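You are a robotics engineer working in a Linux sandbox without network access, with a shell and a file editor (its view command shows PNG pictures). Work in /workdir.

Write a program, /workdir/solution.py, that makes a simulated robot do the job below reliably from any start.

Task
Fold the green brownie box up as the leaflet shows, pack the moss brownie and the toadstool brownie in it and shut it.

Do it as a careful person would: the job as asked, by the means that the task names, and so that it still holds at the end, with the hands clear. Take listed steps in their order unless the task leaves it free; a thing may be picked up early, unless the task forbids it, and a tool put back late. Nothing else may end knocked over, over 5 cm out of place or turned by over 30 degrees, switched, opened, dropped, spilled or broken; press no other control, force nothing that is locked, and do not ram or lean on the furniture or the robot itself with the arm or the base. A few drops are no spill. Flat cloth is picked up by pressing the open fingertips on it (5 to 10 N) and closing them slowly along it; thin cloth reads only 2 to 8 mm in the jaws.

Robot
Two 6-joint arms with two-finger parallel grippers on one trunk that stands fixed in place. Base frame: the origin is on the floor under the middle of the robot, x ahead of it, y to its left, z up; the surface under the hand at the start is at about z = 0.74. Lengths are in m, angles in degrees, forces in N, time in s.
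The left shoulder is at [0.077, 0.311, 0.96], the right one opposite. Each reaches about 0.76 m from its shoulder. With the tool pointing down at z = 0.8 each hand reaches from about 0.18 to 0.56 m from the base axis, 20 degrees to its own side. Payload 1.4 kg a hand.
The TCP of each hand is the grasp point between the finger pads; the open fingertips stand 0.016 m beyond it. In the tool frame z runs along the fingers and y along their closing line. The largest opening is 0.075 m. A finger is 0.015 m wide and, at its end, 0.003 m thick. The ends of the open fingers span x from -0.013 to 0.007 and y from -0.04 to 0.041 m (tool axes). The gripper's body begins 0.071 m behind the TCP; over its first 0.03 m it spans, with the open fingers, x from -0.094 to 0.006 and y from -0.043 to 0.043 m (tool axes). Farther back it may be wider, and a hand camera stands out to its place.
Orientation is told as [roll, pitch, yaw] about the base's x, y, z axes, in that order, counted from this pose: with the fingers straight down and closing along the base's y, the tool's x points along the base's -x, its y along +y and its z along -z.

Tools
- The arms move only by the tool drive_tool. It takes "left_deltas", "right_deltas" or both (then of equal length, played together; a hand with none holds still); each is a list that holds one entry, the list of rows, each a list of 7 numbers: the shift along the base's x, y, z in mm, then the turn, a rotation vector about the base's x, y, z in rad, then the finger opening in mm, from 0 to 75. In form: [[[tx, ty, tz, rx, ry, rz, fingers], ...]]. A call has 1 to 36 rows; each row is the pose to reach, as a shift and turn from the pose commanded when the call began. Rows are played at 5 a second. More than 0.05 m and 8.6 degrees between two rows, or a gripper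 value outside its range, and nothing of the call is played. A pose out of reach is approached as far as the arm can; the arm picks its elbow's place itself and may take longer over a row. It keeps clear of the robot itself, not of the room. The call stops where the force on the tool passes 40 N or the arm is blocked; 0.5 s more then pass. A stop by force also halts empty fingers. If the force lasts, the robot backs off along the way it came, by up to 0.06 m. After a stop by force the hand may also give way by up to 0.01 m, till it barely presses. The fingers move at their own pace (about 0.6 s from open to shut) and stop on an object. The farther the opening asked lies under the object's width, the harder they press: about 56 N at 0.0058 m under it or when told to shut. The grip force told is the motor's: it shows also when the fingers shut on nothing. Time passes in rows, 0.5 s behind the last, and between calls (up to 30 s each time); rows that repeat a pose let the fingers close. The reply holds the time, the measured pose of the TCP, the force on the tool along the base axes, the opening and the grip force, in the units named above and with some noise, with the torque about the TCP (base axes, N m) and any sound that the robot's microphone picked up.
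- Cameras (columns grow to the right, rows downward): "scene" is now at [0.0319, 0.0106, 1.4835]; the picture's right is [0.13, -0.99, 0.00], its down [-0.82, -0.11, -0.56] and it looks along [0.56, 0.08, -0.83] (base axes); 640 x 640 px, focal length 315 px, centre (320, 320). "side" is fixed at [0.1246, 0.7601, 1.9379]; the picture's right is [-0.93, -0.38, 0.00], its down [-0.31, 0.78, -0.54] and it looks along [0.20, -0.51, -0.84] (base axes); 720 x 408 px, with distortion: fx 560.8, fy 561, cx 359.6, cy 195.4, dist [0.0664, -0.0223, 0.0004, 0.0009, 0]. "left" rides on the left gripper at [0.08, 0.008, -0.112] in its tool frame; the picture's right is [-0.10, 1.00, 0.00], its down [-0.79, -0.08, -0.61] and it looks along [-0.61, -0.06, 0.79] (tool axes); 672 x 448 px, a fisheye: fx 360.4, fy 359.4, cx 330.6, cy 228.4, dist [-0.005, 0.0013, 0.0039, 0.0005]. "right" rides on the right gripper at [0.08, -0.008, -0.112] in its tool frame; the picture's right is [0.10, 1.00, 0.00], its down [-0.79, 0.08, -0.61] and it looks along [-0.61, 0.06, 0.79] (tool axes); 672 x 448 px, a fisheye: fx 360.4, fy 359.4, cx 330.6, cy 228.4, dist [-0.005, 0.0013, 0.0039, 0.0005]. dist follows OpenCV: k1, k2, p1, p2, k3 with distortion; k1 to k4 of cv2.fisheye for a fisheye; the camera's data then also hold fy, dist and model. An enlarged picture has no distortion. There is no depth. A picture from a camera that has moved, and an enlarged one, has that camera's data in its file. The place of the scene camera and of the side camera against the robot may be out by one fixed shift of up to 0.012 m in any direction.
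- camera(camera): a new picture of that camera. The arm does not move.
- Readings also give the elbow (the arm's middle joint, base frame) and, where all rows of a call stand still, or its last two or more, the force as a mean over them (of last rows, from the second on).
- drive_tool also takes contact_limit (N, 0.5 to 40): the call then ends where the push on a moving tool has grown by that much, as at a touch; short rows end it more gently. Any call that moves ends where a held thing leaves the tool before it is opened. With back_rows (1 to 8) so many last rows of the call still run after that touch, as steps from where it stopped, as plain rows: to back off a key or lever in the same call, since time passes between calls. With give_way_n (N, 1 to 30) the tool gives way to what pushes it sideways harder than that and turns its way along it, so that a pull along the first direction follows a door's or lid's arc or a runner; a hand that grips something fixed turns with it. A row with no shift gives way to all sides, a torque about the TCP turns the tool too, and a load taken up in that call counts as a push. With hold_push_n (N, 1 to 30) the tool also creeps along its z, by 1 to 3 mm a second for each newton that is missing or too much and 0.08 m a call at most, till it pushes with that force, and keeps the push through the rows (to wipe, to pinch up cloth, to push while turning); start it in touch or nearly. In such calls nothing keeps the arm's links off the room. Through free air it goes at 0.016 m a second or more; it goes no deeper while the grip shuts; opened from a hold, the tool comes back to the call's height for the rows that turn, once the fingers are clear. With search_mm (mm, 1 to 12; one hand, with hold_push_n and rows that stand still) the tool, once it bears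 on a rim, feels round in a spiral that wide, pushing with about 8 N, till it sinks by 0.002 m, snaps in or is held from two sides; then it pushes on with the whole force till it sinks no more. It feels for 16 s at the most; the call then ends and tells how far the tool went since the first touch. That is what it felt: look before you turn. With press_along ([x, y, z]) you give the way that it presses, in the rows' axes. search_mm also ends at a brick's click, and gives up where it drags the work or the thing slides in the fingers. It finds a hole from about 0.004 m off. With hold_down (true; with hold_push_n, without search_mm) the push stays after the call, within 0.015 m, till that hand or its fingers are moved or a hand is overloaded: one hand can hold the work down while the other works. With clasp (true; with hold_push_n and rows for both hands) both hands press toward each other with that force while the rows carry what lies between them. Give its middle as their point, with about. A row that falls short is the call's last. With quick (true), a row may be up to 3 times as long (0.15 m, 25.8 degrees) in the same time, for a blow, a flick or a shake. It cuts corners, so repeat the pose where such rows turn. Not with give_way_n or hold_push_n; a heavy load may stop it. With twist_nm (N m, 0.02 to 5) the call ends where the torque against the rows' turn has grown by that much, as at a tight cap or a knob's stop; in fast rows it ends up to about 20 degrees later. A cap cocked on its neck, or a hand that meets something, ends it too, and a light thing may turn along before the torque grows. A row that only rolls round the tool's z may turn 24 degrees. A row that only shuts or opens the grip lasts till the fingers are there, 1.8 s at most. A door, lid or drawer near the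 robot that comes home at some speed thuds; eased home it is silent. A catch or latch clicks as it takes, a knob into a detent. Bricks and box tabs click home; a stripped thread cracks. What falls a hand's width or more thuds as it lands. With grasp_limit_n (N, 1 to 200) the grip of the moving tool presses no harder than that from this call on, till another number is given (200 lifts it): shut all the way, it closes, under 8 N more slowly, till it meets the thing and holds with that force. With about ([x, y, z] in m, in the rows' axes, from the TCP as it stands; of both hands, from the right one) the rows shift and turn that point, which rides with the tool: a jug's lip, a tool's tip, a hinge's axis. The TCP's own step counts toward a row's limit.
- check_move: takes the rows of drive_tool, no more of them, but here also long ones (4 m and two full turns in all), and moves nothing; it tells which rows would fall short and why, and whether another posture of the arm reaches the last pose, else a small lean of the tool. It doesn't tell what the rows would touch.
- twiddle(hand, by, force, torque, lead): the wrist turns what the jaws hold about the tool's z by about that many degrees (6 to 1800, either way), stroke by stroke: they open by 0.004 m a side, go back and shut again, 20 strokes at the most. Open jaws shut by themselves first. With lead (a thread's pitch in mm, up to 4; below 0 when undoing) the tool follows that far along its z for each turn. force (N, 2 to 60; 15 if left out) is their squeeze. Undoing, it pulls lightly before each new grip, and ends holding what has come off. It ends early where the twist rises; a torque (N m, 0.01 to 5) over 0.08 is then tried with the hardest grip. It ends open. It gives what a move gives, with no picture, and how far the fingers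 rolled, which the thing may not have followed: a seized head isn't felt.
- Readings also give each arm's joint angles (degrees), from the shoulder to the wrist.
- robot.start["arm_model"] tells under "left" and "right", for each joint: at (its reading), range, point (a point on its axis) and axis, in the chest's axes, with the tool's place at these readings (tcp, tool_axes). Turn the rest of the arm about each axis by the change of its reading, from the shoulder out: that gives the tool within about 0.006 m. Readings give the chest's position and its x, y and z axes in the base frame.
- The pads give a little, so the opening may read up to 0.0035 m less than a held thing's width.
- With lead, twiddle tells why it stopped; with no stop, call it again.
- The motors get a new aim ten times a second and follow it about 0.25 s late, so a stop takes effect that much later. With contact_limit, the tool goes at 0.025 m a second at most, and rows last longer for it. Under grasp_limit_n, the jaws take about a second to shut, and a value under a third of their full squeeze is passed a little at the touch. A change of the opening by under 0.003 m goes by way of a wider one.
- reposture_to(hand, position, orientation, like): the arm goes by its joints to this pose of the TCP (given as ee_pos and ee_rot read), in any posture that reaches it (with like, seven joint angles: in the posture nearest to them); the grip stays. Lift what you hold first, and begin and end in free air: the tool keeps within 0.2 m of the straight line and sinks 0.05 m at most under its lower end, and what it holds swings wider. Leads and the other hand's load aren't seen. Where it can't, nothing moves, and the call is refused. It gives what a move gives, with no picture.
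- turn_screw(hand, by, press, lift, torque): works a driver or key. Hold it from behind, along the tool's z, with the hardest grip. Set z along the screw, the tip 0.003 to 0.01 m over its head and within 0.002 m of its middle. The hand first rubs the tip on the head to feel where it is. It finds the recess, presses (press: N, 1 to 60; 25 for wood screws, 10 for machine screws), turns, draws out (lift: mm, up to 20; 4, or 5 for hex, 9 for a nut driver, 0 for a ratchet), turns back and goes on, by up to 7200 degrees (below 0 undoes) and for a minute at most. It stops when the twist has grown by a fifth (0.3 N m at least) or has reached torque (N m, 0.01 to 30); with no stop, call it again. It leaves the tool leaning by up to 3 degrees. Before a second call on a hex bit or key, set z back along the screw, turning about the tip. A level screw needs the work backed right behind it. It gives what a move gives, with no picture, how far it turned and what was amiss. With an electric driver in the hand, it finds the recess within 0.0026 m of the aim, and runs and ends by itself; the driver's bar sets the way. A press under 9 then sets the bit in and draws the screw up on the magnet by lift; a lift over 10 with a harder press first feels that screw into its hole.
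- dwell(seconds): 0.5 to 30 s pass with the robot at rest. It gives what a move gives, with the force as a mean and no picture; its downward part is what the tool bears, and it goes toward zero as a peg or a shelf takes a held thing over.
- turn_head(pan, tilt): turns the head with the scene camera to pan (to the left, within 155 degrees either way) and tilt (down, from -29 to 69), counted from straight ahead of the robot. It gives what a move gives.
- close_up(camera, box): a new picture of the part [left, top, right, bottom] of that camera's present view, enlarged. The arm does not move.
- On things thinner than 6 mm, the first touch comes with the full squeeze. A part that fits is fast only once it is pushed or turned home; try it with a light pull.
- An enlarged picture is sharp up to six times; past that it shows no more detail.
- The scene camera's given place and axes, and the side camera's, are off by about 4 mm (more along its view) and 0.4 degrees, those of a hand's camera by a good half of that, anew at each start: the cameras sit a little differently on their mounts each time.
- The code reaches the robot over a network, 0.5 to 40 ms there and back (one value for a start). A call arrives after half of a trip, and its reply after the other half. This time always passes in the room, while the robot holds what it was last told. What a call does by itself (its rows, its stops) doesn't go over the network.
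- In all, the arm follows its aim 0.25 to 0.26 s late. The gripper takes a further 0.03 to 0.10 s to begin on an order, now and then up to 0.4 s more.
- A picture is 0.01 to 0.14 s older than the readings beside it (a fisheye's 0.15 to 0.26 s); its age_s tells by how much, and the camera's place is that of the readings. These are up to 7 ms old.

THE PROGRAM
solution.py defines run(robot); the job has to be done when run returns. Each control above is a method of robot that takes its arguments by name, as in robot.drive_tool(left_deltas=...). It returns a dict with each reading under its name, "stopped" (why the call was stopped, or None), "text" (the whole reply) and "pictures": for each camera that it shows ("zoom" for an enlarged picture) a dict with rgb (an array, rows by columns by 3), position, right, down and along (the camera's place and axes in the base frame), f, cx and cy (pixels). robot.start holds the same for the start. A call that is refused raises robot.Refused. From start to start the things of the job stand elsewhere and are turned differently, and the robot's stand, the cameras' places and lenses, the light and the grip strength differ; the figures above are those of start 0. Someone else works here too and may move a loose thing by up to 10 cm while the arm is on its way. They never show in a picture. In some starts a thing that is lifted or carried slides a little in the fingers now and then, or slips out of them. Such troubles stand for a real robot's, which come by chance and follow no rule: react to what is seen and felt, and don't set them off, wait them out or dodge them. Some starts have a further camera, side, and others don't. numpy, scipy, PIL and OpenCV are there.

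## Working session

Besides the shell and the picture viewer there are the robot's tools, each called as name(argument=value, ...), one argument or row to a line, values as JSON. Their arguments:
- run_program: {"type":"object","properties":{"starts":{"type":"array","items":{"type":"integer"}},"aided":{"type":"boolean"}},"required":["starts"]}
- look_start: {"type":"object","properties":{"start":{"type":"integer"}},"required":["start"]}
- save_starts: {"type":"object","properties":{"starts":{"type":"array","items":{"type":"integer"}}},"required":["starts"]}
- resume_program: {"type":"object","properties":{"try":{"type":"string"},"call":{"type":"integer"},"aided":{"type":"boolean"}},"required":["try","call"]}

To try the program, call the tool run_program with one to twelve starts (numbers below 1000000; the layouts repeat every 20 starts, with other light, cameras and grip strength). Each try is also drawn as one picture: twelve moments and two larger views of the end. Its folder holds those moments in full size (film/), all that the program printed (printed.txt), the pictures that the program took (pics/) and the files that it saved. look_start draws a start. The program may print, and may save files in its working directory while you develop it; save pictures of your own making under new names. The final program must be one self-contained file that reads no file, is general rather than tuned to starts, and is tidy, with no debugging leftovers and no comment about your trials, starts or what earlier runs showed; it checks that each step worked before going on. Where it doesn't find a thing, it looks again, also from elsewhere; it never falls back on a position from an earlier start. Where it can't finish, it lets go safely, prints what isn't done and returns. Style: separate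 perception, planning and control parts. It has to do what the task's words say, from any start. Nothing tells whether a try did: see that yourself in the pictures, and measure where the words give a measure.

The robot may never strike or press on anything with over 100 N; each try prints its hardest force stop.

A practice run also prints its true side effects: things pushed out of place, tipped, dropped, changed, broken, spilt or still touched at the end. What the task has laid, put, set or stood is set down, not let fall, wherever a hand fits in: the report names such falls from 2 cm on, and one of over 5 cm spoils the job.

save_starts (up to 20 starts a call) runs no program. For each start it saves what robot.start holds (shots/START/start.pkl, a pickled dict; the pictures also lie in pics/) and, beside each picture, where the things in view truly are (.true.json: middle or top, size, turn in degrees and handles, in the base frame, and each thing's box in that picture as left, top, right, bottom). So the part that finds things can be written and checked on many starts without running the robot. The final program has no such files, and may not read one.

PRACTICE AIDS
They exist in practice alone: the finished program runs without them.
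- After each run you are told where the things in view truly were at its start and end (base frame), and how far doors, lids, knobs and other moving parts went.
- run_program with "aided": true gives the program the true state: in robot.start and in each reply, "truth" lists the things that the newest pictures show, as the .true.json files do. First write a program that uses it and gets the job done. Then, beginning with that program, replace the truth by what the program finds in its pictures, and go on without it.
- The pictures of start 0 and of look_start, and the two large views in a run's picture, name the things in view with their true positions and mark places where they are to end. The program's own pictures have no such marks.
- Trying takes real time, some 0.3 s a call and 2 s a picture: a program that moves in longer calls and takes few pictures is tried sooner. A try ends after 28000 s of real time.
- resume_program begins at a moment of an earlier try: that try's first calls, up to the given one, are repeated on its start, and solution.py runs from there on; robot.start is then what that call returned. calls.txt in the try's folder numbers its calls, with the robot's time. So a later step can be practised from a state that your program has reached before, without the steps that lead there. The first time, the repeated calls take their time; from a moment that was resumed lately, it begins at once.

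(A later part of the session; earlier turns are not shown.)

```bash
cd /workdir; cp -r dev/src dev/old/src_053; wc -l dev/src/*
```

```text
  248 dev/src/a_geometry.py
  471 dev/src/b_perception.py
  264 dev/src/c_planning.py
  169 dev/src/d_control.py
  602 dev/src/e_job.py
 1754 total
```

```bash
cd /workdir; cat dev/src/c_planning.py
```

```text
# ====================================================== planning ======================================================
# Poses of the tool in the card's frame, unless a base is given.

BLANK_SPOTS = {"near side": on_table(414, -215, -6), "far side": on_table(372, -215, -3)}
TRAY_SPOT, TRAY_YAW, WING_YAW = (400, -110), -3, -35


class Step:
    """A pose to pass, with the jaws' opening and the force that the tool's point `at` is to put on the work."""

    def __init__(self, T, gap=None, push=(0, 0, 0), at=TIP, rows=1):
        self.T, self.gap, self.push, self.at, self.rows = T, gap, np.asarray(push, float), np.asarray(at, float), rows

    def placed(self, base):
        return Step(base @ self.T, self.gap, base[:3, :3] @ self.push, self.at, self.rows)


def at(point, R, local=TIP):
    """The pose with orientation R that has the tool's point `local` at `point`."""
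    return pose(R, np.asarray(point, float) - R @ np.asarray(local, float))


def pad_at(point, R, toward, gap):
    """Likewise for the tip of the finger that lies toward the given direction."""
    return at(point, R, TIP + np.sign(R[:, 1] @ toward) * gap / 2 * Y)


def aimed(azimuth, tilt, spin):
    """Fingers tilted from straight down toward an azimuth, and spun about their own axis."""
    return turn(Z, azimuth) @ turn(Y, -tilt) @ turn(Z, spin) @ TOOL_DOWN


def leaning(about_x, about_y, spin=0):
    return turn(Y, about_y) @ turn(X, about_x) @ turn(Z, spin) @ TOOL_DOWN


def tool_axes(across, along):
    return np.column_stack([across, np.cross(along, across), along])


def lifted(T, height):
    return shift(0, 0, height) @ T


def backed(T, distance):
    return T @ shift(0, 0, -distance)


def between(states, step=6):
    """States filled in between the given ones, without the first."""
    return np.vstack([np.linspace(a, b, int(np.abs(np.subtract(b, a)).max() / step) + 2)[1:]
                      for a, b in zip(states, states[1:])])


def comfortable(hand, T):
    """Whether the arm reaches this pose with room to spare and clear of the robot's platform."""
    points = np.vstack(arm_solids(hand, T, 75)[:11])
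    return joint_margin(hand, T) > 6 and (points[:, ::2] - [PLATFORM_EDGE, PLATFORM_LEVELS[1]]).max(1).min() > 30


def parked(hand):
    return at([270, 430 if hand == "left" else -450, 920], TOOL_DOWN)


def tray_at(yaw, tilt):
    """The tray at its work spot, tipped forward over its front edge."""
    return on_table(*TRAY_SPOT, yaw) @ about([0, HALF + CARD / 2, 0], X, -tilt)


def handiest(hand, options, bases):
    """The first of these poses that the arm reaches best wherever the card lies on its way."""
    return max(options, key=lambda T: sum(comfortable(hand, lifted(B @ T, z)) for B in bases for z in (0, 40)))


def blank_presser(base, goal, flat):
    """The open fingertips astride a crease near its end, where the table resists a turn least."""
    points = [(-55, -HALF), (55, -HALF), (-55, -135), (55, -200)][0 if flat else 2:]
    return handiest("right", [at([*point, CARD], aimed(0, tilt, 0)) for tilt in (0, 10, 20, 30) for point in points],
                    (base, goal))


def drag_stages(base, goal, grip):
    """Poses of the dragging hand. Card turns under it only while it slides, and lags; so the hand turns further than
    the card has to, and a short drag goes out and back."""
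    start, end = base @ grip, goal @ grip
    swing = bearing((inv(base) @ goal)[:3, 0])
    end = about(apply(end, TIP), Z, 0.4 * swing) @ end
    if abs(swing) < 3 or apart(start, end)[0] > 5 * abs(swing):
        return [end]
    detour = max((spot[0, 3] - goal[0, 3] for spot in BLANK_SPOTS.values()), key=abs)
    return [shift(detour, 0, 0) @ blend(start, end, 0.5), end]


def side_pinch(name, height):
    """Open jaws astride a flat side, the outer tip on the table; gives the pose and that tip in the tool's frame."""
    outward = PANELS[name][1][0]
    R = turn(Z, 90 - 90 * outward) @ turn(Y, 5) @ turn(Z, 90 * outward) @ TOOL_DOWN
    outer = TIP + np.sign(R[0, 1] * outward) * 37.5 * Y
    return at([outward * (HALF + WALL + 5), -25, height], R, outer), outer


SIDE_PUSHER = {"far side": "right", "near side": "left"}
BASE_HOLD = {"left": at([-25, 25, CARD], aimed(-60, 36, -90)), "right": at([22, -28, CARD], leaning(25, 4, 90))}
WALL_HOLD = at([10, 183, CARD], aimed(-85, 40, 90))


def side_pusher(name, angle, radius=50, force=0, facing=None):
    """One finger's pad behind a side that stands at this angle; it pushes square to the angle `facing`, if given."""
    outward, (c, s) = PANELS[name][1][0], unit(angle)
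    if name == "far side":
        R, y = leaning(20, 10, 90), -25
    else:
        R, y = leaning(-35, np.interp(angle, [20, 110], [-12, -30]), -90), 28
    gap = np.interp(angle, [30, 90], [75, 28])
    T = pad_at([outward * (HALF + radius * c), y, radius * s + 2.5], R, outward * X, gap)
    c, s = unit(facing or angle)
    return Step(T, gap, force * np.array([-outward * s, 0, c]))


def ear_grip(name, side_angle, ear_angle, depth=20, facing=None):
    """Jaws over an ear's upper edge, turned as for the ear's angle `facing` if that is given."""
    side, (_, end) = PANELS[name][:2]
    outward = PANELS[side][1][0]
    flat = at([outward * (132.5 - depth), end * 110, CARD / 2], tool_axes(outward * end * Y, -outward * X))
    T, turned = (panel_poses(np.eye(4), {side: side_angle, name: angle})[name] @ flat
                 for angle in (ear_angle, ear_angle if facing is None else facing))
    return at(apply(T, TIP), turned[:3, :3])


def side_grip(depth):
    """Jaws over the upper edge of the near side, which stands upright."""
    return at([-HALF, -25, WALL + CARD / 2 - depth], leaning(36, 0.4, 90))


def wall_raiser(wall, roll, force=0):
    """Fingertips behind the walls: `wall` is the front wall's angle, `roll` that of the two creases above it."""
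    if roll > 35:
        upright = wall_roller(max(roll, 45), 0)
        T = about([0, HALF, CARD / 2], X, wall - 90) @ upright.T
        too_low = max(0, 20 - bearing(-T[1:3, 2]))
        T = about(apply(T, TIP + upright.gap / 2 * Y), X, too_low) @ T
        return Step(T, upright.gap, [0, *force * unit(wall + 90)])
    roll = max(roll, 0.2 * wall)
    heading = wall + roll
    crease = np.array([HALF, CARD / 2]) + WALL * unit(wall) + 6.6 * unit(wall + roll / 2)
    point = crease + 61 * unit(heading) - 18 * unit(max(heading, 58)) + 4 * unit(heading - 90)
    return Step(at([wall / 3 - 32, *point], leaning(-45, -25)), 0, [0, *force * unit(heading + 90)])


def wall_roller(roll, force):
    """One fingertip on the inner wall; the other comes down behind the front wall and keeps it from falling back."""
    rolls = [45, 62, 78, 92, 120, 150]
    lean, room = np.interp(roll, rolls, [45, 46, 38, 30, 16, 6]), np.interp(roll, rolls, [8, 6, -1, -2, -1, 0])
    crease = np.array([HALF, WALL + CARD / 2]) + 6.6 * unit(90 + min(0.8 * roll, 87))
    point = crease + 38 * unit(90 + roll) + CARD / 2 * unit(roll)
    gap = (HALF + CARD / 2 + room - point[0]) / unit(lean)[0]
    return Step(pad_at([10, *point], leaning(-lean, -25), -Y, gap), gap, [0, -3, -force])


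def wall_grip(height, y=68.3, x=-10, tilt=18):
    """Jaws astride the rolled front wall."""
    return at([x, y, height], leaning(0, -tilt))


def wing_grip(name, angles):
    """Jaws on a wing's free end."""
    outward, (c, s) = PANELS[name][1][0], unit(-3 if name == "far wing" else 8)
    R = tool_axes(-np.array([outward * c, s, 0]), np.array([-outward * s, c, 0]))
    return panel_poses(np.eye(4), angles)[name] @ at([outward * 111, -236, CARD / 2], R)


def flap_grip(angles):
    c, s = unit(20)
    return panel_poses(np.eye(4), angles)["flap"] @ at([0, -294.5, CARD / 2], tool_axes([-c, s, 0], [s, c, 0]))


def brownie_grip(brownie, tilt, roll=0):
    """Jaws on a brownie's long sides, leaning toward its +y end."""
    return brownie @ at([0, -1, 5.5], leaning(-tilt, roll, -90))


def brownie_pick(brownie):
    """The brownie's pose with +y toward the left shoulder, and the least tilt and roll with which the arm reaches."""
    if brownie[:3, 1] @ (SHOULDER["left"] - brownie[:3, 3]) < 0:
        brownie = brownie @ pose(turn(Z, 180))
    for _, tilt, roll in sorted((t + 4 * abs(r), t, r) for t in range(18, 48, 2) for r in range(-15, 16, 3)):
        if all(joint_margin("left", lifted(brownie_grip(brownie, tilt, roll), z)) > 6 for z in (0, 40)):
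            return brownie, tilt, roll
    raise Stumble("the brownie is out of reach")


BERTHS = {"moss brownie": shift(-29, -7, CARD) @ pose(turn(Y, 3)),
          "toadstool brownie": shift(30, -7, CARD) @ pose(turn(Y, -6))}


def upper_tip_at(y, z, slope, way, gap, x, lean=-10):
    """Fingers one above the other, pointing along way * y and down by `slope`."""
    return at([x, y, z], turn(X, way * (90 - slope)) @ turn(Y, lean) @ TOOL_DOWN, TIP + way * gap / 2 * Y)


def lid_pusher(wall, lid, slope, gap, off, force=0):
    """The upper fingertip behind the lid; the lower one ends up behind the back wall."""
    outward = unit(270 - wall - lid)
    point = np.array([-HALF, CARD / 2]) + WALL * unit(180 - wall) + 40 * unit(180 - wall - lid) + off * outward
    return Step(upper_tip_at(*point, slope, 1, gap, 15), gap, [0, *-force * outward], rows=4)


LID_RAISE = [(60, 8, 25, 36, 4.5), (80, 18, 30, 46, 4.5), (90, 30, 33, 52, 4), (90, 42, 36, 52, 3), (90, 53, 39, 52, 2)]


def fence(y):
    """Shut fingers before the front wall."""
    return upper_tip_at(y, 35, 25, -1, 0, 0)


def flap_pusher(y, z, force=0):
    """Shut fingertips on the flap. They push toward the lid's crease, so that the flap turns rather than the lid."""
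    return Step(upper_tip_at(y, z, 30, -1, 0, 0), 0, [0, *-force * unit(21)], rows=2)


def flap_swing(angles):
    """From over the flap round its crease, till it hangs over the inside of the tray."""
    hinge = apply(panel_poses(np.eye(4), angles)["flap"], [0, -PANELS["flap"][2], CARD / 2])[1:]
    lid = 180 - angles["back wall"] - angles["lid"]
    return [flap_pusher(*hinge + 34 * unit(lid - flap), force)
            for flap, force in zip(np.linspace(angles["flap"] - 27, 105, 6), (0, 0, 1, 2.5, 4, 5.5))]


FLAP_POISED, FLAP_HOME = flap_pusher(50, 93, 6), flap_pusher(53, 71, 6)


def flap_inside(angles):
    """Whether the flap's edge is down behind the front wall."""
    _, y, z = apply(panel_poses(np.eye(4), angles)["flap"], [0, *np.min(PANELS["flap"][3], axis=0)[1:], CARD / 2])
    return 30 < y < HALF - 2 and z < WALL - 2


def lid_presser(z):
    return upper_tip_at(34, z, 60, -1, 0, 0, -15)


def joint_path(hand, poses):
    """Poses that lead from each of the given ones to the next by the joints."""
    path = []
    for A, B in zip(poses, poses[1:]):
        first, last = inverse_kinematics(hand, A), inverse_kinematics(hand, B)
        count = int(max(*np.divide(apart(A, B), [35, 7]), np.abs(last - first).max() / 8)) + 1
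        path += [tool_pose(hand, q) for q in np.linspace(first, last, count + 1)[1:]]
    return path


def route(hand, start, goal, height, gap):
    """Steps that rise to the height over the table, cross by the joints and come down to the goal."""
    def raised(T, level):
        return leaned_within_reach(hand, lifted(T, max(0, level - apply(T, TIP)[2])))

    def column(T):
        return [raised(T, z) for z in np.arange(TABLE + height, apply(T, TIP)[2] + 5, -30)[::-1]]

    up, down = column(start), column(goal)[::-1] + [goal]
    across = [raised(T, TABLE + height) for T in joint_path(hand, [(up or [start])[-1], down[0]])[:-1]]
    return [Step(T) for T in up] + [Step(T, gap) for T in across + down]
```

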